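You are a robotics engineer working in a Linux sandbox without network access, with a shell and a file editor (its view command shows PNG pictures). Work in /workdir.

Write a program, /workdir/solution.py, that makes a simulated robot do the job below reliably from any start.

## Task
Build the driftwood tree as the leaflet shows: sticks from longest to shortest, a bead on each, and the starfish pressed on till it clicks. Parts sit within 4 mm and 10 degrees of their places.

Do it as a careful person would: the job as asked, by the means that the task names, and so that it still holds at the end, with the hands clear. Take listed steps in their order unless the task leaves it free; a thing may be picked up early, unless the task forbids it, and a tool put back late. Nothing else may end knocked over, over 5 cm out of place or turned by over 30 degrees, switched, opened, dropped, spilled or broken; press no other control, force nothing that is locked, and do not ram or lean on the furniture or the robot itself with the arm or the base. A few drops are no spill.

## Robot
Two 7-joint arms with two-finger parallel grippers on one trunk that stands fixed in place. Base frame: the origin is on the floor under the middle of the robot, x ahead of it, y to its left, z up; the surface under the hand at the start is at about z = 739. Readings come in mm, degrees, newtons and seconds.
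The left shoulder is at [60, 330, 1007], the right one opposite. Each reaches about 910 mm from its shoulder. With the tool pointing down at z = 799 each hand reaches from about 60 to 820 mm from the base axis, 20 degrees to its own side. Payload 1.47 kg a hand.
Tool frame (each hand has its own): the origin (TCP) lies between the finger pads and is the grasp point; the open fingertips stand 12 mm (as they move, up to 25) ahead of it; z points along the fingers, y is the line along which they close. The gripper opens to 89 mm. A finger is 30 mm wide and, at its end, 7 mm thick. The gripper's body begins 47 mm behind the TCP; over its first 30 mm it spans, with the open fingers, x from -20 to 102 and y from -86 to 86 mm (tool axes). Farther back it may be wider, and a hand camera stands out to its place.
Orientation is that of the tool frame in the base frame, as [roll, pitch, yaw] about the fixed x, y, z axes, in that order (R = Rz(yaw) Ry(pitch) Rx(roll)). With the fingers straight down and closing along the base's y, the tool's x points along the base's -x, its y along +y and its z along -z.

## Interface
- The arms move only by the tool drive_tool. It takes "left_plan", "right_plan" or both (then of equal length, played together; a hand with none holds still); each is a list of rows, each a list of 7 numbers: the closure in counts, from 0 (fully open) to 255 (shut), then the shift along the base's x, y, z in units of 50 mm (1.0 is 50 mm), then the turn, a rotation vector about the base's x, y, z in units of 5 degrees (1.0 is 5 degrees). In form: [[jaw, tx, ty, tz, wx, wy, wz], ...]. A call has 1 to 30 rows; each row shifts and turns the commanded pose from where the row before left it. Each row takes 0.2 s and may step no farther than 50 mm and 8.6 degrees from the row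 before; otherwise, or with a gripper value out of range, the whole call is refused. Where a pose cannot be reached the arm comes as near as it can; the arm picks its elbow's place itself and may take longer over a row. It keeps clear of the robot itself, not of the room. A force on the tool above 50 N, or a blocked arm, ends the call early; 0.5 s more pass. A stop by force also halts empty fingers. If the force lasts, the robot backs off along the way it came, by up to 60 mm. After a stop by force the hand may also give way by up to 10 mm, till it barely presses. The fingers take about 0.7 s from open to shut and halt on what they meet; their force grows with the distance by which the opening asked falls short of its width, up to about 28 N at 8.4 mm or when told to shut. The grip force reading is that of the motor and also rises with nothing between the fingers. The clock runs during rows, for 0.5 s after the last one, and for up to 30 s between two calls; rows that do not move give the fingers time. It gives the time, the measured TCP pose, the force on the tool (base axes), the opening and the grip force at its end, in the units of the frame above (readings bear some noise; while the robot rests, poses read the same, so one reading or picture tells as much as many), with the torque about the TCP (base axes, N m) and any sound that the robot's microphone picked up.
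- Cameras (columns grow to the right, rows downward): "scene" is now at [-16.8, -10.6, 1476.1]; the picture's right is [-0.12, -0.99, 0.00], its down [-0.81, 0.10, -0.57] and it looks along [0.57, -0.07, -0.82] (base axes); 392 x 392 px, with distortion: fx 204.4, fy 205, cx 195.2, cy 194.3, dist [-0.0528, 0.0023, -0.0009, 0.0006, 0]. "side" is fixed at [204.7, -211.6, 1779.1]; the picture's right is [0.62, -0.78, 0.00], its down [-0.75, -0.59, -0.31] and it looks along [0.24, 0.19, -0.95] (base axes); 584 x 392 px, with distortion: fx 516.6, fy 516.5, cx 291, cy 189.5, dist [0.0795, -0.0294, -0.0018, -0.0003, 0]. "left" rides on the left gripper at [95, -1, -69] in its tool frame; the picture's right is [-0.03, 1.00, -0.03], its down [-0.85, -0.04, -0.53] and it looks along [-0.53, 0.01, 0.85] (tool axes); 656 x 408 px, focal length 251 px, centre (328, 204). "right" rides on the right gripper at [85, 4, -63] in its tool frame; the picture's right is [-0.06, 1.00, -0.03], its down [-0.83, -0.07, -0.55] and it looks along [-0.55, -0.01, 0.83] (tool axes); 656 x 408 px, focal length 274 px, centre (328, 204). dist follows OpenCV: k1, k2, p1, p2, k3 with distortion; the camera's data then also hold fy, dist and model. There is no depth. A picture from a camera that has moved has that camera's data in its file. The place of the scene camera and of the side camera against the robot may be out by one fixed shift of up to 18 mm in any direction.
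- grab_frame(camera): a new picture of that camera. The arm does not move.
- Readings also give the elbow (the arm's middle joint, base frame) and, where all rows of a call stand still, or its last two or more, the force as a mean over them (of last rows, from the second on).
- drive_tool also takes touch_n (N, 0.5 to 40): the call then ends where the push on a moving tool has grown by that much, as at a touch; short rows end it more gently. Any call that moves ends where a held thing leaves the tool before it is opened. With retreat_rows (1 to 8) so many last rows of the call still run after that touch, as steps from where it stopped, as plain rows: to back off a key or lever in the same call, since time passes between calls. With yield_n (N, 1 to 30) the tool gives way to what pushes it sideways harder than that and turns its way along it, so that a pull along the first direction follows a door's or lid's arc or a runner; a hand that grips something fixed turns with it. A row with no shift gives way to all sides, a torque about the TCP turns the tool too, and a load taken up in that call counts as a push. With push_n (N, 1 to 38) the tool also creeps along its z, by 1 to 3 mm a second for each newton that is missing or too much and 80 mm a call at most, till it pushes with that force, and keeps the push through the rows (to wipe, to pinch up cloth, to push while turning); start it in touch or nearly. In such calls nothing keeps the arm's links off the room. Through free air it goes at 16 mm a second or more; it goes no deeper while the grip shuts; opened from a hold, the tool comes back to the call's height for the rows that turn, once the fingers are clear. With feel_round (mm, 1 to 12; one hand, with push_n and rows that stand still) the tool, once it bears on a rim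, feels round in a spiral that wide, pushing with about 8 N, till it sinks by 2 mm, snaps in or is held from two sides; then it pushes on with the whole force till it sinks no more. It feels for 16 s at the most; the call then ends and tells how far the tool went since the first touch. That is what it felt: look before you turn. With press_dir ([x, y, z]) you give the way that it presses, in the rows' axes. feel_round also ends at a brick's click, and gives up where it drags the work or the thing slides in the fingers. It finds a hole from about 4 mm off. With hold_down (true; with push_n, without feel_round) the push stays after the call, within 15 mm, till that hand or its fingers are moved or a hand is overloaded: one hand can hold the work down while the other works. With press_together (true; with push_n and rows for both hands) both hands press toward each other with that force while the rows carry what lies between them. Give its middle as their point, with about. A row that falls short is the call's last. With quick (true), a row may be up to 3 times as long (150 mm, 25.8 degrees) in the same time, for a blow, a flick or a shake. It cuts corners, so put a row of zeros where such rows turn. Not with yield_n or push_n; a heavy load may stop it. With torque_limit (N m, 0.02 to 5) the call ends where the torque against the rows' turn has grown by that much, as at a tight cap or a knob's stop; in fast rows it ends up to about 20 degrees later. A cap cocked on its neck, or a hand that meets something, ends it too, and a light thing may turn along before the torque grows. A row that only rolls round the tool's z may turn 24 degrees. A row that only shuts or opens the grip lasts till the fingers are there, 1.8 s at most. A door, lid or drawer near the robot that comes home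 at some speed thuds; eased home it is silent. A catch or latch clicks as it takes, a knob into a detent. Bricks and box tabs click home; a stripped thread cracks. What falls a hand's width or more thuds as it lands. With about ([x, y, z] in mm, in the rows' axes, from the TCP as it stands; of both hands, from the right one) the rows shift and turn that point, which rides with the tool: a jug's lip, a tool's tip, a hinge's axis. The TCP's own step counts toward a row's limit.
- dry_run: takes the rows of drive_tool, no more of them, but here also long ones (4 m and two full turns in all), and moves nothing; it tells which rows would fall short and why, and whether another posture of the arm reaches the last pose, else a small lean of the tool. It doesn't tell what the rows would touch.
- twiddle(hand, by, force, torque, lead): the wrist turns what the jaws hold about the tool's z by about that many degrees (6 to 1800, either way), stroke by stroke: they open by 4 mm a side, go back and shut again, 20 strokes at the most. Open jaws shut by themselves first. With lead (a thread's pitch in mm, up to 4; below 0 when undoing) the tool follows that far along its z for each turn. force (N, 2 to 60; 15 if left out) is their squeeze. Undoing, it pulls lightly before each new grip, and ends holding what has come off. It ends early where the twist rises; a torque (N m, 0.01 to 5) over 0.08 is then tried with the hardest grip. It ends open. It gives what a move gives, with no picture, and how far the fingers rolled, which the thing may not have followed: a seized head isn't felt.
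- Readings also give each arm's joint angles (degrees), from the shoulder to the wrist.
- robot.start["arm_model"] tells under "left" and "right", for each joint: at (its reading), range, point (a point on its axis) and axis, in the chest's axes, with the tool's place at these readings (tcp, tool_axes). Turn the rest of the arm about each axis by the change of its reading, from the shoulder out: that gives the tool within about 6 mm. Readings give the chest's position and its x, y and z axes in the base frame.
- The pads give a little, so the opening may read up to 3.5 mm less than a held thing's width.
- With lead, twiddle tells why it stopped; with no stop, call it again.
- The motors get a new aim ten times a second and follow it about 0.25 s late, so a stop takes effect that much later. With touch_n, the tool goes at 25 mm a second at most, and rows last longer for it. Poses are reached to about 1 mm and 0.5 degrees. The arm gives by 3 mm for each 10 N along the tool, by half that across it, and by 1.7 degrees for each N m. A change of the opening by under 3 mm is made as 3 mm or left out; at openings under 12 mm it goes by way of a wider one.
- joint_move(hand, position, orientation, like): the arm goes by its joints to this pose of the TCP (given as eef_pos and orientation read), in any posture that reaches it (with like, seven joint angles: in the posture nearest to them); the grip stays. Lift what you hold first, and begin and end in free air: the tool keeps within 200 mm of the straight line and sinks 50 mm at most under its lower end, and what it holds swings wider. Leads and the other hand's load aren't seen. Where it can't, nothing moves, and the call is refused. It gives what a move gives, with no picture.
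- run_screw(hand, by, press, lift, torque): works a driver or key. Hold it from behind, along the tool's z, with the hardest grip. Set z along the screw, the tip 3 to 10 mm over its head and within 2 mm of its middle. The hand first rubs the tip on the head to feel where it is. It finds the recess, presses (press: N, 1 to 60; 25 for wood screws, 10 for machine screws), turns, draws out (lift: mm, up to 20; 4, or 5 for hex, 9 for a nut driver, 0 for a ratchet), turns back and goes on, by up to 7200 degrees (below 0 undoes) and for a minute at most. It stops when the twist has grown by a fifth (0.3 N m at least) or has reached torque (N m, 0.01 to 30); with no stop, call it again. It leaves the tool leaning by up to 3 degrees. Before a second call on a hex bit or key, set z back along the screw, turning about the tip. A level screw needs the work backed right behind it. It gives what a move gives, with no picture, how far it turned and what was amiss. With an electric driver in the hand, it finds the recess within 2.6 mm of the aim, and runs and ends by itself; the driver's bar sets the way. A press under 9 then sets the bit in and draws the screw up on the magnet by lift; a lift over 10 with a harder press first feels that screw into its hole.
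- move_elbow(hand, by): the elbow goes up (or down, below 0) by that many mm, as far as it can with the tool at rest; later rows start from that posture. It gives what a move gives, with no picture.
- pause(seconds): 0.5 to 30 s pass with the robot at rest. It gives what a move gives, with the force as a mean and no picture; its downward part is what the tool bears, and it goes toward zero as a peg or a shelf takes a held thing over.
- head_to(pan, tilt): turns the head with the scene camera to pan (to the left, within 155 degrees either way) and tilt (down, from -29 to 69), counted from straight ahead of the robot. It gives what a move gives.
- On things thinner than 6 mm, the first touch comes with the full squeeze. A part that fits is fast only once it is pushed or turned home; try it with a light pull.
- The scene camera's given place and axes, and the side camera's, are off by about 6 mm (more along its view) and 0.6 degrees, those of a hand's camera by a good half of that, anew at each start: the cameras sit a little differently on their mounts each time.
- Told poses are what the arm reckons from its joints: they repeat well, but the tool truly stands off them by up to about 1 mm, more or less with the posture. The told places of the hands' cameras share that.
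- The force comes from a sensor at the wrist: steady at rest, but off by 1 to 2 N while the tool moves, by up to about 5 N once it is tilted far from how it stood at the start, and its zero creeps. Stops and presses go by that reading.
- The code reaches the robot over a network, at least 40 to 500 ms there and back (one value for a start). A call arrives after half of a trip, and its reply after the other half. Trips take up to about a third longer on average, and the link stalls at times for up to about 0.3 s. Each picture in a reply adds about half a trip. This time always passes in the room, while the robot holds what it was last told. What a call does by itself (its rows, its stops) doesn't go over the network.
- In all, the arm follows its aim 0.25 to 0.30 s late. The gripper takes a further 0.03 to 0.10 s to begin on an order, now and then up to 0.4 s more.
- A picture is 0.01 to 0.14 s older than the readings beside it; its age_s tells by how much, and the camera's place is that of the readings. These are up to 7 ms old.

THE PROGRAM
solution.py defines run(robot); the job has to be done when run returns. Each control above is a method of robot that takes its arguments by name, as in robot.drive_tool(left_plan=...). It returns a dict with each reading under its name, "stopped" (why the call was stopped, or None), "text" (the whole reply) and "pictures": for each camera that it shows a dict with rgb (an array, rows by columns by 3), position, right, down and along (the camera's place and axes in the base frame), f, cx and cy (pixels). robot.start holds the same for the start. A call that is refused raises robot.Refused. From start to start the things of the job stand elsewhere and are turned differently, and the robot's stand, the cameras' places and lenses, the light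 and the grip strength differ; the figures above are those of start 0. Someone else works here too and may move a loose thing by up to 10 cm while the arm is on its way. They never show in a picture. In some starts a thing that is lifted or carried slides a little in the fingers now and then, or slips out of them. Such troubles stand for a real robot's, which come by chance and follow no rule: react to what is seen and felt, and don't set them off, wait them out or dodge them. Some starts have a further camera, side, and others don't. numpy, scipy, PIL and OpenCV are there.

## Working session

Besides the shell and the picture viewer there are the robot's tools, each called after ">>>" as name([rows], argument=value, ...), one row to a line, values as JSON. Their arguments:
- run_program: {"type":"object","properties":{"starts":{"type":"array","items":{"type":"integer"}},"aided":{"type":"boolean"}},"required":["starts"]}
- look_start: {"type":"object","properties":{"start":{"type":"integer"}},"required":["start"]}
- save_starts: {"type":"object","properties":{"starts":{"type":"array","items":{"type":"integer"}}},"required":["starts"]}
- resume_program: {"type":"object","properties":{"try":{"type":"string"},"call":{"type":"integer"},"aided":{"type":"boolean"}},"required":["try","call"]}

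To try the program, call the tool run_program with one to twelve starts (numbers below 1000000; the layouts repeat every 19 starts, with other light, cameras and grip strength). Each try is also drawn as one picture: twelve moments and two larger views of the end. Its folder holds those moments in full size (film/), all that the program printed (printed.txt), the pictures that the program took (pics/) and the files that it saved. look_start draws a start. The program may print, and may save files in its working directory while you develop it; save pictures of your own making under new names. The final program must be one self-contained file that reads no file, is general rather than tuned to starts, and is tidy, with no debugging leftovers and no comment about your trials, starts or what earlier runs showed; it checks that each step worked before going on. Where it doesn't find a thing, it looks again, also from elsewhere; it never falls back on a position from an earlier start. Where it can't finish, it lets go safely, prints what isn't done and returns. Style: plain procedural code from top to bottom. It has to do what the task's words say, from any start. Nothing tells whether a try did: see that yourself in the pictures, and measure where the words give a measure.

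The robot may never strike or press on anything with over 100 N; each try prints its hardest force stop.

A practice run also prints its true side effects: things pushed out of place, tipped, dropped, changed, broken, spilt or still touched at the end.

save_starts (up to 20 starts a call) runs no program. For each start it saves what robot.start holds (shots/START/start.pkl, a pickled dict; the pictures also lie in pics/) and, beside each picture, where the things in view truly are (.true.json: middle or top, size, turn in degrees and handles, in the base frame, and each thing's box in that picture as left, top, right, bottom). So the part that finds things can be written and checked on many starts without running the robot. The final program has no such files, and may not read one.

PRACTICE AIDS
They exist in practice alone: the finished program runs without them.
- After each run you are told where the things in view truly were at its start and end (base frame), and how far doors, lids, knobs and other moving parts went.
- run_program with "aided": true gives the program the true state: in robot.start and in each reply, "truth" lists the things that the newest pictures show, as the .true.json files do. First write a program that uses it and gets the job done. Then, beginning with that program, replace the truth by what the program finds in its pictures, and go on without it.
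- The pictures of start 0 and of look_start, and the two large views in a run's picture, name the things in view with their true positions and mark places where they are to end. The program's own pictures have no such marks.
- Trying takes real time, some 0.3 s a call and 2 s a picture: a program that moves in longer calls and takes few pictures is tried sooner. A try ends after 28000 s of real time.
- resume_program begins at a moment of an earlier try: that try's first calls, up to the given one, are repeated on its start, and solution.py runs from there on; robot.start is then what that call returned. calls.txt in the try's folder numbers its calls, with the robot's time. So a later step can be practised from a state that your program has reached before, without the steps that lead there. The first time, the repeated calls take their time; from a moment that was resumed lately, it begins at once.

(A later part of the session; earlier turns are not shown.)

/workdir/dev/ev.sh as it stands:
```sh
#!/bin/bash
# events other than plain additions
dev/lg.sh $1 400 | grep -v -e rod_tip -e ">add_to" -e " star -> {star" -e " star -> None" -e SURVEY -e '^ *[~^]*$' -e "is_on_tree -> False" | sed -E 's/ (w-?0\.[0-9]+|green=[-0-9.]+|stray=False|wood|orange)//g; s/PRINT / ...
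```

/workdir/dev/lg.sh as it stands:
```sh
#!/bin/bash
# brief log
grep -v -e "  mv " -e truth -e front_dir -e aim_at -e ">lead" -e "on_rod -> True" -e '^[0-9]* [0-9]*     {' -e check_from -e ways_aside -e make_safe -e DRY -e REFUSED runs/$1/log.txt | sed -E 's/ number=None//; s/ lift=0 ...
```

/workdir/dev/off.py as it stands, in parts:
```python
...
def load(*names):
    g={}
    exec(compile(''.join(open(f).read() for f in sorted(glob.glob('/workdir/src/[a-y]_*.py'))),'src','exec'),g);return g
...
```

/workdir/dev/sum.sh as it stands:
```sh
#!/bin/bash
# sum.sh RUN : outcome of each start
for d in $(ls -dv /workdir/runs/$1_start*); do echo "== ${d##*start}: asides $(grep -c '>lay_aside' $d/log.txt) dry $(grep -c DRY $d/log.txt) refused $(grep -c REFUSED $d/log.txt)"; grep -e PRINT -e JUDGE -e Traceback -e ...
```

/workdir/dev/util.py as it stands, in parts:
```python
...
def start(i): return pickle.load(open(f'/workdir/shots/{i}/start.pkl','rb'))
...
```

>>> run_program(starts=[120,112], aided=true)

```text
start 120: the program ran to its end; ended at 1153 s after 680 calls; force stops 0; side effects: none; picture: runs/047_start120/film.png
truly, at the start (base frame, mm): stone tree base middle [483.0, 0.0, 860.0], turned -122.0 degrees; driftwood stick middle [388.0, 280.0, 744.0], turned 84.0 degrees; sea glass bead middle [305.0, -255.0, 741.0], turned -110.0 degrees; driftwood stick middle [584.0, 139.0, 744.0], turned 68.0 degrees; sea glass bead middle [350.0, -75.0, 741.0], turned 108.0 degrees; driftwood stick middle [519.0, 239.0, 744.0], turned 63.0 degrees; sea glass bead middle [461.0, -282.0, 741.0], turned 140.0 degrees; driftwood stick middle [594.0, -75.0, 744.0], turned -96.0 degrees; sea glass bead middle [324.0, -172.0, 741.0], turned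 28.0 degrees; driftwood stick middle [448.0, 204.0, 744.0], turned -88.0 degrees; sea glass bead middle [411.0, -144.0, 741.0], turned 47.0 degrees; driftwood stick middle [332.0, 260.0, 744.0], turned -79.0 degrees; sea glass bead middle [361.0, 139.0, 741.0], turned -63.0 degrees; driftwood stick middle [511.0, -163.0, 744.0], turned 104.0 degrees; sea glass bead middle [335.0, 38.0, 741.0], turned -178.0 degrees; starfish topper middle [577.0, -250.0, 785.0], turned 19.0 degrees
truly, at the end (base frame, mm): stone tree base middle [482.0, 0.0, 860.0], turned -122.0 degrees; driftwood stick middle [483.0, -1.0, 782.0], turned -123.0 degrees; sea glass bead middle [482.0, 0.0, 796.0], turned -80.0 degrees; driftwood stick middle [482.0, -1.0, 809.0], turned -98.0 degrees; sea glass bead middle [482.0, -1.0, 823.0], turned 138.0 degrees; driftwood stick middle [482.0, -1.0, 837.0], turned -141.0 degrees; sea glass bead middle [482.0, -1.0, 851.0], turned 139.0 degrees; driftwood stick middle [482.0, -1.0, 865.0], turned -110.0 degrees; sea glass bead middle [482.0, -1.0, 878.0], turned 44.0 degrees; driftwood stick middle [483.0, 0.0, 892.0], turned 35.0 degrees; sea glass bead middle [483.0, 0.0, 906.0], turned 1.0 degrees; driftwood stick middle [482.0, -1.0, 920.0], turned -107.0 degrees; sea glass bead middle [482.0, 0.0, 934.0], turned -79.0 degrees; driftwood stick middle [482.0, 0.0, 948.0], turned 57.0 degrees; sea glass bead middle [483.0, -1.0, 962.0], turned -135.0 degrees; starfish topper middle [482.0, 0.0, 1005.0], turned 57.0 degrees

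start 112: the program ran to its end; ended at 944 s after 603 calls; force stops 0; side effects: none; picture: runs/047_start112/film.png
truly, at the start (base frame, mm): stone tree base middle [502.0, 77.0, 880.0], turned -106.0 degrees; driftwood stick middle [512.0, 313.0, 755.0], turned -61.0 degrees; sea glass bead middle [457.0, -48.0, 752.0], turned 63.0 degrees; driftwood stick middle [608.0, 219.0, 755.0], turned 102.0 degrees; sea glass bead middle [546.0, -133.0, 752.0], turned 41.0 degrees; driftwood stick middle [653.0, -132.0, 755.0], turned -87.0 degrees; sea glass bead middle [609.0, 95.0, 752.0], turned -88.0 degrees; driftwood stick middle [369.0, 292.0, 755.0], turned 92.0 degrees; sea glass bead middle [308.0, 1.0, 752.0], turned 90.0 degrees; driftwood stick middle [418.0, 256.0, 755.0], turned -82.0 degrees; sea glass bead middle [317.0, 89.0, 752.0], turned 10.0 degrees; driftwood stick middle [378.0, 130.0, 755.0], turned -43.0 degrees; sea glass bead middle [304.0, 157.0, 752.0], turned -117.0 degrees; driftwood stick middle [583.0, -42.0, 755.0], turned 83.0 degrees; sea glass bead middle [330.0, -124.0, 752.0], turned -149.0 degrees; starfish topper middle [482.0, -110.0, 799.0], turned 105.0 degrees
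truly, at the end (base frame, mm): stone tree base middle [502.0, 77.0, 880.0], turned -106.0 degrees; driftwood stick middle [502.0, 77.0, 796.0], turned -106.0 degrees; sea glass bead middle [502.0, 77.0, 989.0], turned 82.0 degrees; driftwood stick middle [501.0, 77.0, 826.0], turned 97.0 degrees; sea glass bead middle [501.0, 76.0, 930.0], turned -14.0 degrees; driftwood stick middle [501.0, 77.0, 855.0], turned -124.0 degrees; sea glass bead middle [501.0, 77.0, 960.0], turned -134.0 degrees; driftwood stick middle [501.0, 77.0, 885.0], turned 88.0 degrees; sea glass bead middle [501.0, 77.0, 900.0], turned 34.0 degrees; driftwood stick middle [501.0, 77.0, 915.0], turned 52.0 degrees; sea glass bead middle [501.0, 77.0, 840.0], turned -34.0 degrees; driftwood stick middle [501.0, 77.0, 945.0], turned -90.0 degrees; sea glass bead middle [501.0, 77.0, 870.0], turned -146.0 degrees; driftwood stick middle [502.0, 77.0, 975.0], turned 74.0 degrees; sea glass bead middle [501.0, 77.0, 811.0], turned -120.0 degrees; starfish topper middle [502.0, 77.0, 1036.0], turned 74.0 degrees
```

```bash
cd /workdir && dev/sum.sh 047 20; dev/ev.sh 047_start120 200 40; echo; dev/ev.sh 047_start112 200 20; grep -n "out of reach" runs/047_start1*/log.txt | cut -c1-600
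```

```text
== 112: asides 3 dry 0 refused 0
162 275 Setback: the arm fell short of a pose.
602 944 The tree is built.
602 944 JUDGE 0:+0/z+0 1:-1/z+0 2:+1/z-1 3:+0/z-1 4:-1/z-1 5:+0/z-1 6:-1/z-1 7:+0/z+1 loose ()
602 944 END real 948.37 cpu 38.97
== 120: asides 3 dry 0 refused 0
77 138 Setback: the arm fell short of a pose.
79 141 Setback: the arm fell short of a pose.
81 143 Setback: the arm fell short of a pose.
86 151   is_on_tree -> False 
605 1046 Setback: no hand can get at the next star.
679 1152 The tree is built.
679 1152 JUDGE 0:-1/z+0 1:+0/z+0 2:+0/z+0 3:-2/z+0 4:-2/z-1 5:-1/z-1 6:-2/z+0 7:-1/z+1 loose ()
679 1152 END real 1120.86 cpu 41.38
80 142     mv l [476.5, 50.6, 1018.7] -164'heard': 'thud
5 9 rest [400 229 1093] 
8 13 rest [430 70 1093] 
11 17 rest [560 229 1093] 
14 20 rest [380 330 1093] 
18 27 rest [400 -229 1093] 
21 31 rest [429 -70 1093] 
24 35 rest [560 -229 1093] 
27 38 rest [379 -329 1093] 
30 47 rest [451 -22 1059] 
33 55 rest [559 7.1 1058] 
37 63 >lay_aside {left {[583 138] yaw=66 stick number=1} {c1.85 [586 144 737 -113 15] sh6.0 o40} {c0.34 [434 98 737 15 15] sh6.0 o40} c8.6}
39 68 rest [587 143 817] 
41 70 rest [587 143 817] 
43 72 rest [585 143 802] 
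58 104 rest [398 93 1058] 
59 104 star -> {fallen star number=0 [593 -291] yaw=290 stray=True match=0.88} 
63 112 rest [387 279 817] 
65 114 rest [387 279 817] 
67 117 rest [386 280 803] 
75 136 rest [529 -0.3 1013] 
77 138 Setback: the arm fell short of a pose.
79 141 Setback: the arm fell short of a pose.
81 143 Setback: the arm fell short of a pose.
85 151 rest [395 13 1058] 
88 156 rest [364 195 1058] 
91 160 rest [395 34 1059] 
94 164 rest [525 195 1059] 
97 167 rest [345 295 1059] 
101 174 rest [364 -195 1058] 
104 178 rest [394 -35 1058] 
107 182 rest [524 -194 1059] 
110 185 rest [344 -294 1059] 
113 190 rest [451 -22 1058] 
114 190 stray -> {[376 238] yaw=40 stick stray=True number=0 match=0.92} 
116 200 >lay_aside {right {[376 238] yaw=40 stick stray=True number=0 match=0.92} {c1.87 [299 174 737 40 15] sh99 o40} {c0.19 [274 -16 737 75 15] sh99 o40} c8.54}
118 203 rest [299 174 817] 
120 206 rest [299 174 802] 
136 237 rest [303 42 1058] 
141 245 rest [300 83 816] 
143 247 rest [300 83 816] 

5 8 rest [399 230 1093] 
8 12 rest [429 69 1093] 
11 15 rest [559 229 1093] 
14 18 rest [380 330 1093] 
18 24 rest [399 -230 1093] 
21 28 rest [430 -70 1093] 
24 31 rest [560 -229 1093] 
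27 34 rest [379 -330 1093] 
30 43 rest [467 48 1084] 
33 51 rest [584 106 1084] 
37 65 >lay_aside {left {[455 -48] yaw=-38 bead green} {c0.0 [453 -46 747 -45 30] sh2.5 o38} {c0.0 [418 -38 747 -45 30] sh2.5 o38} c5.43}
39 69 rest [452 -47 828] 
41 70 rest [452 -47 828] 
43 73 rest [455 -47 812] 
58 99 rest [392 -4.0 1083] 
63 107 rest [509 313 828] 
65 108 rest [509 313 828] 
67 110 rest [511 312 813] 
75 125 rest [543 90 1044] 
78 128 rest [471 111 1045] 
runs/047_start112/log.txt:200:162 275     mv r [316.5, 88.6, 747.4] 90 F (-0.1 -0.5 0.0) w 38.8 (174 -31 -129 137 122 25 -175) el 1239  {'right hand out of reach, approached as far as the arm can': 'row 10 (row 10: joint 1, 7 at its end (1 is at the shoulder); short by 3.0 mm and 0.0 degrees)'}
runs/047_start120/log.txt:97:77 138     mv l [523.9, 2.2, 1013.1] -147 F (0.1 1.3 1.1) w 23.6 (175 -72 -93 36 -18 116 -92) el 1090  {'left hand out of reach, approached as far as the arm can': 'row 4 (row 4: joint 1 at its end (1 is at the shoulder); short by 1.0 mm and 7.0 degrees)'}
runs/047_start120/log.txt:101:79 141     mv l [476.2, 50.3, 1018.7] -164 F (0.4 0.3 0.5) w 23.6 (175 -72 -91 37 -20 130 -101) el 1097  {'left hand out of reach, approached as far as the arm can': 'row 3 (row 3: joint 1 at its end (1 is at the shoulder); short by 9.0 mm and 5.0 degrees)'}
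runs/047_start120/log.txt:105:81 143     mv l [475.5, 50.4, 1025.4] -164 F (0.5 0.7 0.6) w 31.6 (175 -71 -91 36 -19 131 -100) el 1099  {'left hand out of reach, approached as far as the arm can': 'row 2 (row 2: joint 1 at its end (1 is at the shoulder); short by 7.0 mm and 0.0 degrees)'}
```

```bash
cd /workdir && awk '$1>=58 && $1<=87' runs/047_start120/log.txt | cut -c1-330; echo; awk '$1>=140 && $1<=172' runs/047_start112/log.txt | cut -c1-300
```

```text
58 104     rest [398.4, 93.2, 1058.8] 
59 104    truth ((stone tre (483.0 0.0 860.0) -122.0 0))
59 104   spot_star -> {kind=fallen star colour=orange number=0 xy=[593.9, -291.3] yaw=290.65 stray=True match=0.88} 
60 108     mv l [387.1, 280.6, 1058.6] 85 F (1.7 -1.1 -3.5) w 88.8 (-43 -43 66 124 -16 86 99) el 1233  
61 108 >add_to_tree  {arm=left part={xy=[387.3, 280.3] yaw=85.37 warm=0.56 green=0.02 kind=stick colour=wood stray=False number=0} grip={cost=3.47 pose=[387.3, 280.3, 737.1, 85.4, 57.0] short=0.0 opening=38.34 lift=0.0} end={cost=1.67 pose=[483.7, -1.2, 775.7, -123.0, 57.0] short=0.0 opening=40.34 lift=0.0} cost=5.14}
62 111     mv l [387.3, 280.0, 817.6] 85 F (1.6 -0.9 -3.4) w 44.8 (-64 -45 103 139 -5 59 120) el 1203  
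63 112     rest [387.3, 279.9, 817.9] 
64 112    truth ((stone tre (483.0 0.0 860.0) -122.0 0) (driftwood (388.0 280.0 744.0) 84.0 0))
64 112   check_from_above -> None 
65 114     rest [387.3, 279.9, 817.9] 
66 115     mv l [386.6, 280.0, 803.1] 85 F (1.7 -1.0 -3.1) w 38.8 (-66 -46 106 139 -4 58 120) el 1198  
67 117     rest [386.6, 280.0, 803.1] 
68 120     mv l [386.8, 280.8, 746.6] 85 F (2.1 -1.0 -3.2) w 38.8 (-74 -51 116 138 0 52 123) el 1171  
69 122     mv l [386.9, 280.4, 735.2] 85 F (1.9 -1.0 -3.1) w 38.8 (-76 -52 118 137 0 50 123) el 1163 stopped in row 10 (left hand): the force on the tool changed by as muc 
70 124     mv l [386.5, 280.4, 736.1] 85 F (1.6 -1.0 -3.1) w 38.8 (-75 -52 118 137 0 51 123) el 1164  
71 125     mv l [386.5, 280.5, 736.0] 85 F (2.1 -1.2 -3.1) w 23.6 (-75 -52 118 137 0 51 123) el 1164  
72 126     mv l [386.9, 280.8, 761.4] 85 F (1.5 -1.1 -3.7) w 23.6 (-72 -50 114 138 -1 53 122) el 1177  
73 128     mv l [387.0, 280.1, 1019.5] 85 F (1.9 -1.3 -3.4) w 23.6 (-44 -44 70 128 -15 82 103) el 1230  
74 134     mv l [529.8, -0.2, 1013.1] -123 F (-1.3 2.3 1.2) w 23.6 (146 -78 -80 82 -26 81 -70) el 1074  
75 136     rest [529.6, -0.3, 1013.3] 
76 136    truth ((stone tre (483.0 0.0 860.0) -122.0 0) (driftwood (530.0 0.0 1021.0) -123.0 1))
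77 138     mv l [523.9, 2.2, 1013.1] -147 F (0.1 1.3 1.1) w 23.6 (175 -72 -93 36 -18 116 -92) el 1090  {'left hand out of reach, approached as far as the arm can': 'row 4 (row 4: joint 1 at its end (1 is at the shoulder); short by 1.0 mm and 7.0 degrees)'}
77 138 PRINT Setback: the arm fell short of a pose.
77 138 >make_safe 
78 139     mv l [490.4, 13.0, 1019.2] -147 F (-0.3 1.4 1.1) w 23.6 (160 -71 -88 61 -16 106 -88) el 1100  
79 141     mv l [476.2, 50.3, 1018.7] -164 F (0.4 0.3 0.5) w 23.6 (175 -72 -91 37 -20 130 -101) el 1097  {'left hand out of reach, approached as far as the arm can': 'row 3 (row 3: joint 1 at its end (1 is at the shoulder); short by 9.0 mm and 5.0 degrees)'}
79 141 PRINT Setback: the arm fell short of a pose.
79 141 >make_safe 
80 142     mv l [476.5, 50.6, 1018.7] -164 F (0.3 0.7 0.7) w 31.6 (175 -72 -91 37 -20 130 -101) el 1097  {'heard': 'thud'}
81 143     mv l [475.5, 50.4, 1025.4] -164 F (0.5 0.7 0.6) w 31.6 (175 -71 -91 36 -19 131 -100) el 1099  {'left hand out of reach, approached as far as the arm can': 'row 2 (row 2: joint 1 at its end (1 is at the shoulder); short by 7.0 mm and 0.0 degrees)'}
81 143 PRINT Setback: the arm fell short of a pose.
81 143 >make_safe 
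82 145     mv l [428.4, 67.4, 1059.0] -164 F (0.6 0.6 0.9) w 31.6 (158 -69 -83 63 -14 121 -93) el 1116  
83 148     mv l [395.1, 13.7, 1058.7] -30 F (-1.7 0.9 -0.2) w 31.6 (42 -26 3 134 -10 41 21) el 1292  
84 149     mv l [395.0, 13.9, 1058.7] -30 F (-1.5 1.2 -0.1) w 88.8 (42 -26 3 134 -10 41 21) el 1292  
85 151     rest [395.1, 13.9, 1058.7] 
86 151    truth ((stone tre (483.0 0.0 860.0) -122.0 0))
86 151   is_on_tree -> False 
87 154     mv l [364.7, 194.9, 1059.7] -120 F (-0.8 1.4 1.0) w 88.8 (40 -27 -23 122 11 86 -101) el 1290  

140 234    truth ((stone tre (502.0 77.0 880.0) -106.0 0) (driftwood (460.0 95.0 1050.0) 97.0 1))
140 234   spot_rod_tip -> ([501.6, 76.7, 1013.0] 0.8) 
140 234   spot_hole_in_hand -> ([1.4, -0.4] 0.69) 
140 234   aim_at_rod -> [501.8, 78.2, 1014.2, -81.9, 57.8] 
141 235     mv l [501.2, 77.9, 1029.1] -82 F (0.4 0.5 -0.2) w 25.2 (-31 -11 37 127 72 67 -110) el 1302  
142 236     rest [501.9, 78.3, 1028.2] 
143 237     mv l [501.3, 78.3, 1022.4] -82 F (0.6 0.7 -0.3) w 25.2 (-31 -10 37 127 72 66 -111) el 1303  
144 238     rest [501.7, 78.6, 1022.2] 
145 241     mv l [501.5, 78.2, 1005.4] -82 F (0.7 0.5 -0.1) w 25.2 (-31 -9 38 129 72 65 -113) el 1302  
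145 241   start_on_rod -> True 
145 241 >lead_down  left 819.36 0.0
146 249     mv l [501.2, 77.8, 824.7] -82 F (0.7 0.8 -0.3) w 25.2 (-28 18 41 133 79 42 -139) el 1272  
147 251     mv l [501.5, 78.0, 817.8] -82 F (0.6 0.5 0.4) w 25.2 (-27 19 40 133 79 42 -140) el 1270 stopped in row 7 (left hand): the force on the tool changed by as much 
148 253     mv l [501.5, 78.0, 817.8] -82 F (0.5 0.4 -0.1) w 42.4 (-27 19 40 133 79 42 -140) el 1270  
149 254     mv l [501.4, 77.8, 837.9] -82 F (0.6 0.5 -0.1) w 42.4 (-28 15 41 133 78 44 -137) el 1278  
150 256     mv l [501.3, 78.8, 1084.5] -82 F (0.7 0.6 -0.1) w 42.4 (-30 -14 34 121 69 72 -103) el 1302  
151 258     mv l [400.1, 470.1, 1085.1] 0 F (0.3 0.8 0.6) w 42.4 (-26 -41 -1 137 13 59 -33) el 1263  
152 261     mv r [316.7, 89.3, 1084.2] 90 F (0.0 -0.7 0.3) w 88.8 (82 -30 -28 139 42 26 -70) el 1282  
153 261 >add_to_tree  {arm=right part={xy=[317.4, 89.3] yaw=80.23 warm=0.33 green=0.03 kind=bead colour=white stray=False number=None} grip={cost=0.46 pose=[317.4, 89.3, 747.9, 90.0, 56.3] short=0.0 opening=38.93 lift=0.0} end={cost=0.01 pose=[501.6, 76.7, 836.8, 45.0, 56.3] short=0.0 opening=38.93 
154 264     mv r [317.4, 88.9, 828.6] 90 F (0.0 -1.1 0.3) w 42.8 (152 -19 -103 142 113 21 -155) el 1279  
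155 265     rest [317.4, 89.1, 828.8] 
156 265    truth ((stone tre (502.0 77.0 880.0) -106.0 0) (sea glass (317.0 89.0 752.0) 10.0 0))
156 265   check_from_above -> None 
157 266     rest [317.3, 89.1, 828.8] 
158 268     mv r [316.5, 89.6, 813.3] 90 F (-0.2 -0.7 0.4) w 38.8 (158 -22 -108 141 116 21 -160) el 1272  
159 269     rest [316.5, 89.6, 813.3] 
160 270     mv r [316.5, 89.6, 813.3] 90 F (-0.2 -0.7 0.3) w 38.8 (158 -22 -108 141 116 21 -160) el 1272  
161 272     mv r [316.3, 90.0, 758.5] 90 F (-0.2 -0.5 0.3) w 38.8 (172 -30 -125 138 124 23 -175) el 1244  
162 275     mv r [316.5, 88.6, 747.4] 90 F (-0.1 -0.5 0.0) w 38.8 (174 -31 -129 137 122 25 -175) el 1239  {'right hand out of reach, approached as far as the arm can': 'row 10 (row 10: joint 1, 7 at its end (1 is at the shoulder); short by 3.0 mm and 0.0 degrees)'}
162 275 PRINT Setback: the arm fell short of a pose.
162 275 >make_safe 
163 277     mv r [316.4, 88.1, 1044.4] 89 F (0.0 -0.8 0.0) w 38.8 (157 44 -129 139 92 75 -96) el 1239  
164 279     mv r [316.7, 88.8, 1084.4] 89 F (-0.1 -0.8 0.0) w 38.8 (154 47 -131 134 90 80 -92) el 1231  
165 283     mv r [300.2, 49.7, 1084.9] 60 F (-0.3 -0.4 0.2) w 38.8 (56 -29 0 133 2 44 -4) el 1288  
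166 284     mv r [300.2, 49.7, 1084.5] 60 F (-0.2 -0.4 0.2) w 88.4 (56 -29 0 133 2 44 -4) el 1288  
167 285     rest [300.2, 49.7, 1084.5] 
168 285    truth ((stone tre (502.0 77.0 880.0) -106.0 0))
168 285   spot_star -> None 
169 288     mv r [315.8, 89.1, 1084.7] 75 F (-0.3 -0.5 0.2) w 88.4 (79 -32 -20 146 26 11 -41) el 1279  
170 288 >add_to_tree  {arm=right part={xy=[316.2, 89.5] yaw=-18.48 warm=0.34 green=0.0 kind=bead colour=white stray=False number=None} grip={cost=0.5 pose=[316.2, 89.5, 747.9, 75.0, 56.3] short=0.0 opening=38.93 lift=0.0} end={cost=0.05 pose=[501.6, 76.7, 836.8, 30.0, 56.3] short=0.0 opening=38.93 l
171 290     mv r [316.3, 89.6, 827.0] 75 F (0.0 -0.3 0.1) w 43.2 (157 -51 -103 158 12 -43 -64) el 1179  
172 291     rest [316.6, 89.6, 827.7] 
```

```bash
cd /workdir && grep -v -e "    mv" -e "    rest" -e truth runs/047_start120/log.txt | grep -v -e rod_tip -e hole_in_hand -e aim_at_rod -e start_on_rod -e lead_down -e check_from | cut -c1-260 | sed -n 1,70p; cat dev/fk.py; python - <<'E'
import pickle
s=pickle.load(open('/workdir/shots/0/start.pkl','rb'))
import pprint; pprint.pprint(s['arm_model'],width=200,compact=True)
E
```

```text
31 47   spot_star -> {kind=star colour=orange number=0 xy=[577.5, -250.4] yaw=19.12 stray=False match=0.79} 
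34 55 SURVEY 735.95 1.01 {xy=[483.7, -1.2] yaw=57.04 warm=0.42} {xy=[656.1, -6.5] yaw=-6.28} (green white blue green white blue green) (([-1.6, 0.8, 8.0, 0.0, -0.3, 0.3] [88.5, -6.6, -63.2] 56.96) ([-2.2, 2.6, 0.9, -0.4, 0.2, -0.0] [86.5, -3.0, -65.8] 55.57))
34 55     {xy=[361.2, 138.1] yaw=-70.32 warm=-0.67 green=-0.04 kind=bead colour=blue stray=False number=None}
34 55     {xy=[324.7, -172.6] yaw=-9.41 warm=0.18 green=0.57 kind=bead colour=green stray=False number=None}
34 55     {xy=[409.8, -144.9] yaw=29.23 warm=0.37 green=0.03 kind=bead colour=white stray=False number=None}
34 55     {xy=[447.8, 203.8] yaw=-83.88 warm=0.57 green=0.02 kind=stick colour=wood stray=False number=4}
34 55     {xy=[518.4, 238.2] yaw=63.61 warm=0.57 green=0.02 kind=stick colour=wood stray=False number=2}
34 55     {xy=[349.6, -75.4] yaw=71.69 warm=0.36 green=0.03 kind=bead colour=white stray=False number=None}
34 55     {xy=[460.0, -283.4] yaw=84.94 warm=-0.63 green=-0.06 kind=bead colour=blue stray=False number=None}
34 55     {xy=[387.3, 280.3] yaw=85.37 warm=0.56 green=0.02 kind=stick colour=wood stray=False number=0}
34 55     {xy=[305.4, -254.7] yaw=-70.09 warm=0.17 green=0.55 kind=bead colour=green stray=False number=None}
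34 55     {xy=[332.0, 258.9] yaw=-82.7 warm=0.55 green=0.02 kind=stick colour=wood stray=False number=5}
34 55     {xy=[583.9, 138.9] yaw=66.49 warm=0.56 green=0.02 kind=stick colour=wood stray=False number=1}
34 55     {xy=[511.4, -163.6] yaw=-71.7 warm=0.56 green=0.03 kind=stick colour=wood stray=False number=6}
34 55     {xy=[335.4, 37.8] yaw=20.5 warm=0.17 green=0.59 kind=bead colour=green stray=False number=None}
34 55     {xy=[593.3, -75.2] yaw=82.16 warm=0.54 green=0.03 kind=stick colour=wood stray=False number=3}
34 55     {kind=star colour=orange number=0 xy=[577.5, -250.4] yaw=19.12 stray=False match=0.79}
37 63 >lay_aside  {arm=left part={xy=[583.9, 138.9] yaw=66.49 warm=0.56 green=0.02 kind=stick colour=wood stray=False number=1} grip={cost=1.85 pose=[586.2, 144.4, 737.1, -113.5, 15.0] short=6.0 opening=40.34 lift=0.0} end={cost=0.34 pose=[434.2, 98.4, 737.1, 
59 104   spot_star -> {kind=fallen star colour=orange number=0 xy=[593.9, -291.3] yaw=290.65 stray=True match=0.88} 
61 108 >add_to_tree  {arm=left part={xy=[387.3, 280.3] yaw=85.37 warm=0.56 green=0.02 kind=stick colour=wood stray=False number=0} grip={cost=3.47 pose=[387.3, 280.3, 737.1, 85.4, 57.0] short=0.0 opening=38.34 lift=0.0} end={cost=1.67 pose=[483.7, -1.2, 775.7,
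77 138 PRINT Setback: the arm fell short of a pose.
77 138 >make_safe 
79 141 PRINT Setback: the arm fell short of a pose.
79 141 >make_safe 
81 143 PRINT Setback: the arm fell short of a pose.
81 143 >make_safe 
86 151   is_on_tree -> False 
114 190   spot_star -> {kind=star colour=orange number=0 xy=[576.3, -250.4] yaw=17.84 stray=False match=0.83} 
114 190   spot_stray -> {xy=[376.0, 238.0] yaw=40 warm=0.56 green=0.02 kind=stick colour=wood stray=True number=0 match=0.92} 
116 200 >lay_aside  {arm=right part={xy=[376.0, 238.0] yaw=40 warm=0.56 green=0.02 kind=stick colour=wood stray=True number=0 match=0.92} grip={cost=1.87 pose=[299.8, 174.0, 737.1, 40.0, 15.0] short=99.5 opening=40.34 lift=0.0} end={cost=0.19 pose=[274.2, -16.
137 237   spot_star -> None 
139 242 >add_to_tree  {arm=right part={xy=[299.6, 82.9] yaw=75.69 warm=0.54 green=0.03 kind=stick colour=wood stray=False number=0} grip={cost=0.66 pose=[299.6, 82.9, 737.1, 75.7, 55.6] short=0.0 opening=40.34 lift=0.0} end={cost=0.2 pose=[483.7, -1.1, 775.7, 
174 304 >add_to_tree  {arm=left part={xy=[304.7, -254.7] yaw=-83.53 warm=0.19 green=0.58 kind=bead colour=green stray=False number=None} grip={cost=0.03 pose=[304.7, -254.7, 737.1, -75.0, 57.0] short=0.0 opening=37.29 lift=0.0} end={cost=0.18 pose=[482.8, -0.6
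206 365 >add_to_tree  {arm=right part={xy=[437.6, 99.1] yaw=13.76 warm=0.54 green=0.03 kind=stick colour=wood stray=False number=1} grip={cost=0.44 pose=[437.6, 99.1, 737.1, 13.8, 55.6] short=0.0 opening=40.34 lift=0.0} end={cost=0.51 pose=[483.3, -0.4, 803.5,
238 425 >add_to_tree  {arm=left part={xy=[348.7, -75.0] yaw=-60.59 warm=0.37 green=0.03 kind=bead colour=white stray=False number=None} grip={cost=0.44 pose=[348.7, -75.0, 737.1, -75.0, 57.0] short=0.0 opening=37.29 lift=0.0} end={cost=0.18 pose=[482.7, -0.2, 
271 481 >add_to_tree  {arm=left part={xy=[518.5, 238.2] yaw=60.37 warm=0.56 green=0.03 kind=stick colour=wood stray=False number=2} grip={cost=2.42 pose=[518.5, 238.2, 737.1, -119.6, 57.0] short=0.0 opening=40.34 lift=0.0} end={cost=1.29 pose=[483.2, -0.4, 831
302 541 >add_to_tree  {arm=left part={xy=[460.5, -283.5] yaw=13.0 warm=-0.63 green=-0.06 kind=bead colour=blue stray=False number=None} grip={cost=0.08 pose=[460.5, -283.5, 737.1, -45.0, 57.0] short=0.0 opening=37.29 lift=0.0} end={cost=0.18 pose=[482.9, -0.1,
333 600 >lay_aside  {arm=right part={xy=[593.1, -76.2] yaw=82.62 warm=0.55 green=0.03 kind=stick colour=wood stray=False number=3} grip={cost=1.06 pose=[592.4, -82.1, 737.1, 82.6, 15.0] short=6.0 opening=40.34 lift=0.0} end={cost=0.29 pose=[590.1, -81.4, 737.1
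356 638   spot_star -> {kind=star colour=orange number=0 xy=[540.1, 389.1] yaw=30.21 stray=False match=0.6} 
358 641 >add_to_tree  {arm=right part={xy=[592.8, -77.2] yaw=58.9 warm=0.55 green=0.03 kind=stick colour=wood stray=False number=3} grip={cost=0.31 pose=[592.8, -77.2, 737.1, 58.9, 55.6] short=0.0 opening=40.34 lift=0.0} end={cost=0.34 pose=[483.2, -0.4, 859.0
389 696 >add_to_tree  {arm=left part={xy=[325.4, -172.3] yaw=16.48 warm=0.22 green=0.57 kind=bead colour=green stray=False number=None} grip={cost=0.03 pose=[325.4, -172.3, 737.1, -60.0, 40.0] short=0.0 opening=37.29 lift=0.0} end={cost=0.03 pose=[482.9, -0.4,
420 746 >add_to_tree  {arm=left part={xy=[449.3, 202.5] yaw=-79.66 warm=0.56 green=0.03 kind=stick colour=wood stray=False number=4} grip={cost=0.92 pose=[449.3, 202.5, 737.1, -79.7, 40.0] short=0.0 opening=40.34 lift=0.0} end={cost=1.07 pose=[483.2, -0.4, 886
451 800 >add_to_tree  {arm=left part={xy=[411.3, -144.1] yaw=-28.76 warm=0.39 green=0.04 kind=bead colour=white stray=False number=None} grip={cost=0.62 pose=[411.3, -144.1, 737.1, -0.0, 40.0] short=0.0 opening=37.29 lift=0.0} end={cost=0.03 pose=[483.2, -0.4,
484 856 >add_to_tree  {arm=right part={xy=[327.8, 266.1] yaw=-88.38 warm=0.55 green=0.03 kind=stick colour=wood stray=False number=5} grip={cost=0.17 pose=[327.8, 266.1, 737.1, 91.6, 40.0] short=0.0 opening=40.34 lift=0.0} end={cost=0.28 pose=[483.2, -0.4, 914
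515 906 >add_to_tree  {arm=right part={xy=[360.0, 138.5] yaw=12.52 warm=-0.62 green=-0.06 kind=bead colour=blue stray=False number=None} grip={cost=0.01 pose=[360.0, 138.5, 737.1, 60.0, 40.0] short=0.0 opening=37.29 lift=0.0} end={cost=0.03 pose=[482.9, -0.4, 
546 954 >add_to_tree  {arm=right part={xy=[511.9, -163.8] yaw=-71.58 warm=0.56 green=0.03 kind=stick colour=wood stray=False number=6} grip={cost=1.43 pose=[511.9, -163.8, 737.1, 108.4, 40.0] short=0.0 opening=40.34 lift=0.0} end={cost=0.1 pose=[482.7, -0.4, 9
577 1004 >add_to_tree  {arm=right part={xy=[401.7, 43.4] yaw=-11.69 warm=0.15 green=0.57 kind=bead colour=green stray=False number=None} grip={cost=1.18 pose=[401.7, 43.4, 737.1, 0.0, 55.6] short=0.0 opening=37.29 lift=0.0} end={cost=0.16 pose=[482.7, -0.1, 95
605 1046 PRINT Setback: no hand can get at the next star.
605 1046 >make_safe 
635 1088   spot_star -> {kind=star colour=orange number=0 xy=[576.3, -251.7] yaw=29.0 stray=False match=0.83} 
637 1095 >add_to_tree  {arm=right part={kind=star colour=orange number=0 xy=[576.3, -251.7] yaw=29.0 stray=False match=0.83} grip={cost=0.1 pose=[576.3, -251.7, 765.0, 29.0, 36.0] short=0.0 opening=31.21 lift=0.0} end={cost=0.08 pose=[482.7, -0.1, 970.2, 56.8,
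675 1145   press_home -> True 
678 1149 >make_safe 
679 1152 PRINT The tree is built.
679 1152 JUDGE 0:-1/z+0 1:+0/z+0 2:+0/z+0 3:-2/z+0 4:-2/z-1 5:-1/z-1 6:-2/z+0 7:-1/z+1 loose ()
679 1152 END real 1120.86 cpu 41.38
import sys;sys.path.insert(0,'/workdir/dev')
from off import *
import re
S0=pickle.load(open('/workdir/shots/0/start.pkl','rb'))
def fk(h,q,chest=None):
    m=S0['arm_model'][h];P=np.array(m['point']+[m['tcp']],float);A=np.array(m['axis'],float)
    for j in range(7):
        R=Rotation.from_rotvec(A[j]*(q[j]-m['at'][j]),degrees=True);P[j+1:]=P[j]+R.apply(P[j+1:]-P[j])
        if j<6:A[j+1:]=R.apply(A[j+1:])
    return P+S0['chest position'],A
def moves(d):
    for l in open(f'/workdir/runs/{d}/log.txt'):
        m=re.search(r'^(\d+) .*mv ([lr]) \[(.*?)\] (\S+) F.*\(([-0-9 ]+)\) el',l)
        if m: yield int(m[1]),{'l':'left','r':'right'}[m[2]],np.array(eval(m[3])),float(m[4]),np.array(m[5].split(),float)
if __name__=='__main__':
    P,A=fk('right',[16,61,52,77,15,58,-102]);print(P.round(),A.round(2))
    tip=np.array([491,5,981.]);u=A[4];t=(tip-P[4])@u;print(t,tip-P[4]-t*u,np.linalg.norm(tip-P[4]-t*u))
    rows=[]
    for d in [f.split('/')[-2] for f in glob.glob('/workdir/runs/01[67]*/log.txt')]:
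        for n,h,c,hd,q in moves(d):
            if c[2]>860:continue
            P,A=fk(h,q);back=P[0]-P[4];b=back/np.linalg.norm(back);u=A[4]*np.sign(A[4]@b)
            up=UP-b*b[2];up/=np.linalg.norm(up);sd=np.cross(b,up)
            rows.append((np.linalg.norm(back),np.degrees(np.arccos(u@b)),SIDE[h]*np.degrees(np.arctan2(u@sd,u@up)),SIDE[h]*wrap(hd-bearing(-back)),P[3][2]))
    rows=np.array(rows)
    for lo in range(200,660,60):
        r=rows[(rows[:,0]>=lo)&(rows[:,0]<lo+60)]
        if len(r):print(lo,len(r),'bend',np.percentile(r[:,1],[0,100]).round(),'swivel',np.percentile(r[:,2],[0,5,50,95,100]).round(),'elbow z min',r[:,4].min().round())
    for lo in range(-150,150,30):
        r=rows[(rows[:,3]>=lo)&(rows[:,3]<lo+30)]
        if len(r):print('twist',lo,len(r),'swivel',np.percentile(r[:,2],[0,5,50,95,100]).round())
{'left': {'at': [48.41, -13.86, -9.36, 115.53, -2.28, 78.16, -140.25],
          'axis': [[0.0, 0.0, -1.0], [0.7479, 0.6638, 0.0], [0.1591, -0.1792, -0.9709], [0.6332, 0.773, -0.039], [-0.7521, 0.6263, 0.2051], [0.64, 0.7684, 0.0], [-0.0001, 0.0001, 1.0]],
          'point': [[60.0, 330.0, 0.0], [60.0, 330.0, 0.0], [13.4, 382.5, 284.5], [53.2, 350.6, 296.9], [324.9, 128.2, 302.4], [324.9, 128.2, 302.4], [383.3, 79.6, 205.4]],
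          'range': [[-175.0, 175.0], [-116.0, 118.0], [-175.0, 175.0], [-3.0, 181.0], [-175.0, 175.0], [-95.0, 178.0], [-175.0, 175.0]],
          'slides': [False, False, False, False, False, False, False],
          'tcp': [383.4, 79.6, 55.6],
          'tool_axes': [[-1.0, 0.0006, -0.0001], [0.0006, 1.0, -0.0001], [0.0001, -0.0001, -1.0]]},
 'right': {'at': [72.05, -54.29, -45.73, 123.68, -35.99, 98.53, -144.97],
           'axis': [[0.0, 0.0, 1.0], [-0.9513, 0.3083, 0.0], [-0.2503, -0.7724, 0.5837], [-0.5352, 0.6128, 0.5814], [0.8102, 0.5672, 0.148], [-0.5736, 0.8192, 0.0002], [-0.0003, 0.0, -1.0]],
           'point': [[60.0, -330.0, 0.0], [60.0, -330.0, 0.0], [-13.3, -556.3, 171.0], [29.0, -547.6, 200.8], [325.0, -395.9, 313.5], [325.0, -395.9, 313.5], [387.3, -352.3, 216.5]],
           'range': [[-175.0, 175.0], [-116.0, 118.0], [-175.0, 175.0], [-3.0, 181.0], [-175.0, 175.0], [-95.0, 178.0], [-175.0, 175.0]],
           'slides': [False, False, False, False, False, False, False],
           'tcp': [387.2, -352.3, 66.7],
           'tool_axes': [[-1.0, 0.0005, 0.0003], [0.0005, 1.0, 0.0], [-0.0003, 0.0, -1.0]]}}
```

```bash
cd /workdir; ls runs/046_start120/pics/*.png | xargs -n1 basename | tr '\n' ' '; echo; grep grab_frame runs/046_start120/calls.txt | awk '{printf "%s ", $1}'; echo; cat dev/off.py; ls dev
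```

```text
000_left.png 000_right.png 000_scene.png 000_side.png 007_left.png 011_left.png 015_left.png 018_left.png 023_right.png 027_right.png 031_right.png 034_right.png 038_right.png 042_right.png 050_left.png 075_left.png 081_left.png 097_left.png 107_left.png 111_left.png 114_left.png 118_left.png 121_left.png 126_right.png 129_right.png 133_right.png 136_right.png 139_right.png 145_right.png 167_right.png 197_left.png 203_left.png 209_left.png 213_left.png 216_left.png 219_left.png 222_left.png 227_right.png 230_right.png 233_right.png 236_right.png 239_right.png 270_left.png 280_left.png 286_left.png 289_left.png 292_left.png 296_left.png 299_left.png 303_right.png 306_right.png 309_right.png 313_right.png 316_right.png 346_left.png 352_right.png 359_left.png 362_left.png 365_left.png 368_left.png 371_left.png 377_right.png 380_right.png 383_right.png 386_right.png 389_right.png 419_left.png 422_left.png 425_left.png 428_left.png 431_left.png 436_right.png 439_right.png 442_right.png 445_right.png 448_right.png 478_left.png 481_left.png 484_left.png 487_left.png 490_left.png 494_right.png 497_right.png 500_right.png 503_right.png 507_right.png 536_left.png 539_left.png 542_left.png 545_left.png 548_left.png 552_right.png 556_right.png 559_right.png 562_right.png 565_right.png 584_left.png 587_left.png 590_left.png 593_left.png 597_right.png 600_right.png 603_right.png 606_right.png 609_right.png 638_left.png 644_left.png 650_left.png 653_left.png 656_left.png 659_left.png 662_left.png 666_right.png 669_right.png 672_right.png 675_right.png 678_right.png 706_left.png 713_right.png 719_left.png 722_left.png 725_left.png 728_left.png 731_left.png 736_right.png 739_right.png 742_right.png 745_right.png 748_right.png 776_left.png 779_left.png 782_left.png 785_left.png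 788_left.png 793_right.png 796_right.png 799_right.png 802_right.png 805_right.png 833_left.png 
6 9 12 15 19 22 25 28 31 34 40 59 64 76 85 88 91 94 97 101 104 107 110 113 118 137 164 169 175 178 181 184 187 191 194 197 200 203 231 240 246 249 252 255 258 262 265 268 271 274 302 308 314 317 320 323 326 331 334 337 340 343 371 374 377 380 383 387 390 393 396 399 427 430 433 436 439 443 446 449 452 455 483 486 489 492 495 499 502 505 508 511 529 532 535 538 542 545 548 551 554 582 587 593 596 599 602 605 609 612 615 618 621 648 654 660 663 666 669 672 677 680 683 686 689 716 719 722 725 728 732 735 738 741 744 771 
import sys;sys.path.insert(0,'/workdir/dev')
from util import *
def load(*names):
    g={}
    exec(compile(''.join(open(f).read() for f in sorted(glob.glob('/workdir/src/[a-y]_*.py'))),'src','exec'),g);return g
G=load();globals().update({k:v for k,v in G.items() if not k.startswith('__')})
def views(i,run='010'):
    d=start(i);arms={};mnt={}
    for h in HANDS:
        arms[h]=Record(name=h,mount=np.zeros(6),opening=88.8,table_colour=np.zeros(4,'f4'))
        p=d['pictures'][h];R=Rotation.from_euler('xyz',d[h+'_orientation'],degrees=True).as_matrix()
        mnt[h]=(R.T@(np.array(p['position'])-d[h+'_eef_pos']),R.T@np.array([p['right'],p['down'],p['along']]).T)
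    V=[]
    for f in sorted(glob.glob(f'/workdir/runs/{run}_start{i}/pics/*_[lr]*.png'))[2:]:
        p=pic(f);h=f.split('_')[-1][:-4];a=arms[h]
        a.axes=np.array([p['right'],p['down'],p['along']]).T@mnt[h][1].T;a.tcp=p['position']-a.axes@mnt[h][0]
        a.corner=a.tcp+a.axes@CORNER;a.heading=bearing(a.axes[:,0])
        v=make_view(a,p);v.rgb=p['rgb'];V.append(v)
    for h in HANDS: learn_table_colour(arms[h],[v for v in V if v.arm is arms[h]],739)
    return arms,V
def pview(f,arms):
    r,q=pickle.load(open(f,'rb'));h,p=list(r['pictures'].items())[0];a=arms[h]
    a.tcp=np.array(q[h+'_eef_pos']);a.axes=Rotation.from_euler('xyz',q[h+'_orientation'],degrees=True).as_matrix();a.opening=q[h+'_gripper_width']
    a.corner=a.tcp+a.axes@CORNER;a.heading=bearing(a.axes[:,0])
    v=make_view(a,p);v.rgb=p['rgb'];v.corner=a.tcp+a.axes@CORNER;v.truth=r.get('truth');return v
def rgbat(v,P,gain=1.):
    return np.clip(cv2.remap(v.rgb[:,:,::-1].copy(),project(v,P).astype('f4'),None,cv2.INTER_LINEAR)*gain,0,255).astype('u1')
def runviews(d,pick=lambda m:True):
    M=pickle.load(open(f'/workdir/runs/{d}/views.pkl','rb'));F=sorted(glob.glob(f'/workdir/runs/{d}/pics/*_[lr]*.png'),key=lambda f:int(f.split('/')[-1].split('_')[0]))[-len(M):];V=[]
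    for m,f in zip(M,F):
        if not pick(m):continue
        a=Record(name=m['hand'],mount=m['mount'],opening=m['opening'],table_colour=m['colour'],tcp=m['tcp'],axes=m['axes'],heading=m['heading'],corner=m['tcp']+m['axes']@CORNER)
        p=pic(f);v=make_view(a,p);v.rgb=p['rgb'];v.m=Record(**m);V.append(v)
    return V
aimviews.py
both.sh
build.sh
cal.py
colstat.py
drops.py
ed.py
ev.sh
fk.py
inhand.py
leaf.py
lg.sh
lib0.py
lib1.py
lib2.py
lr.sh
maps.py
mc.py
off.py
plan_sim.py
sheet.py
show.py
slip.py
staronly.py
stone_chk.py
stone_h.py
stress.py
stress.sh
sum.sh
surv.py
survey_chk.py
surveys.json
t1.py
t2.py
t3.py
tips.py
tipstat.py
top.py
tr.py
util.py
why.py
worlds.py
wraps.py
```

```bash
cd /workdir && python - <<'E'
import cv2,numpy as np
d='runs/046_start120/pics/'
n=['107_left','197_left','203_left','270_left','280_left','346_left','352_right','638_left','644_left','706_left','713_right','833_left']
im=[cv2.imread(d+x+'.png')[:330,110:546] for x in n]
for i,x in zip(im,n): cv2.putText(i,x,(5,20),0,0.6,(0,255,255),2)
cv2.imwrite('/tmp/a.png',np.vstack([np.hstack(im[i:i+4]) for i in (0,4,8)]))
E
```

```text
(no output)
```

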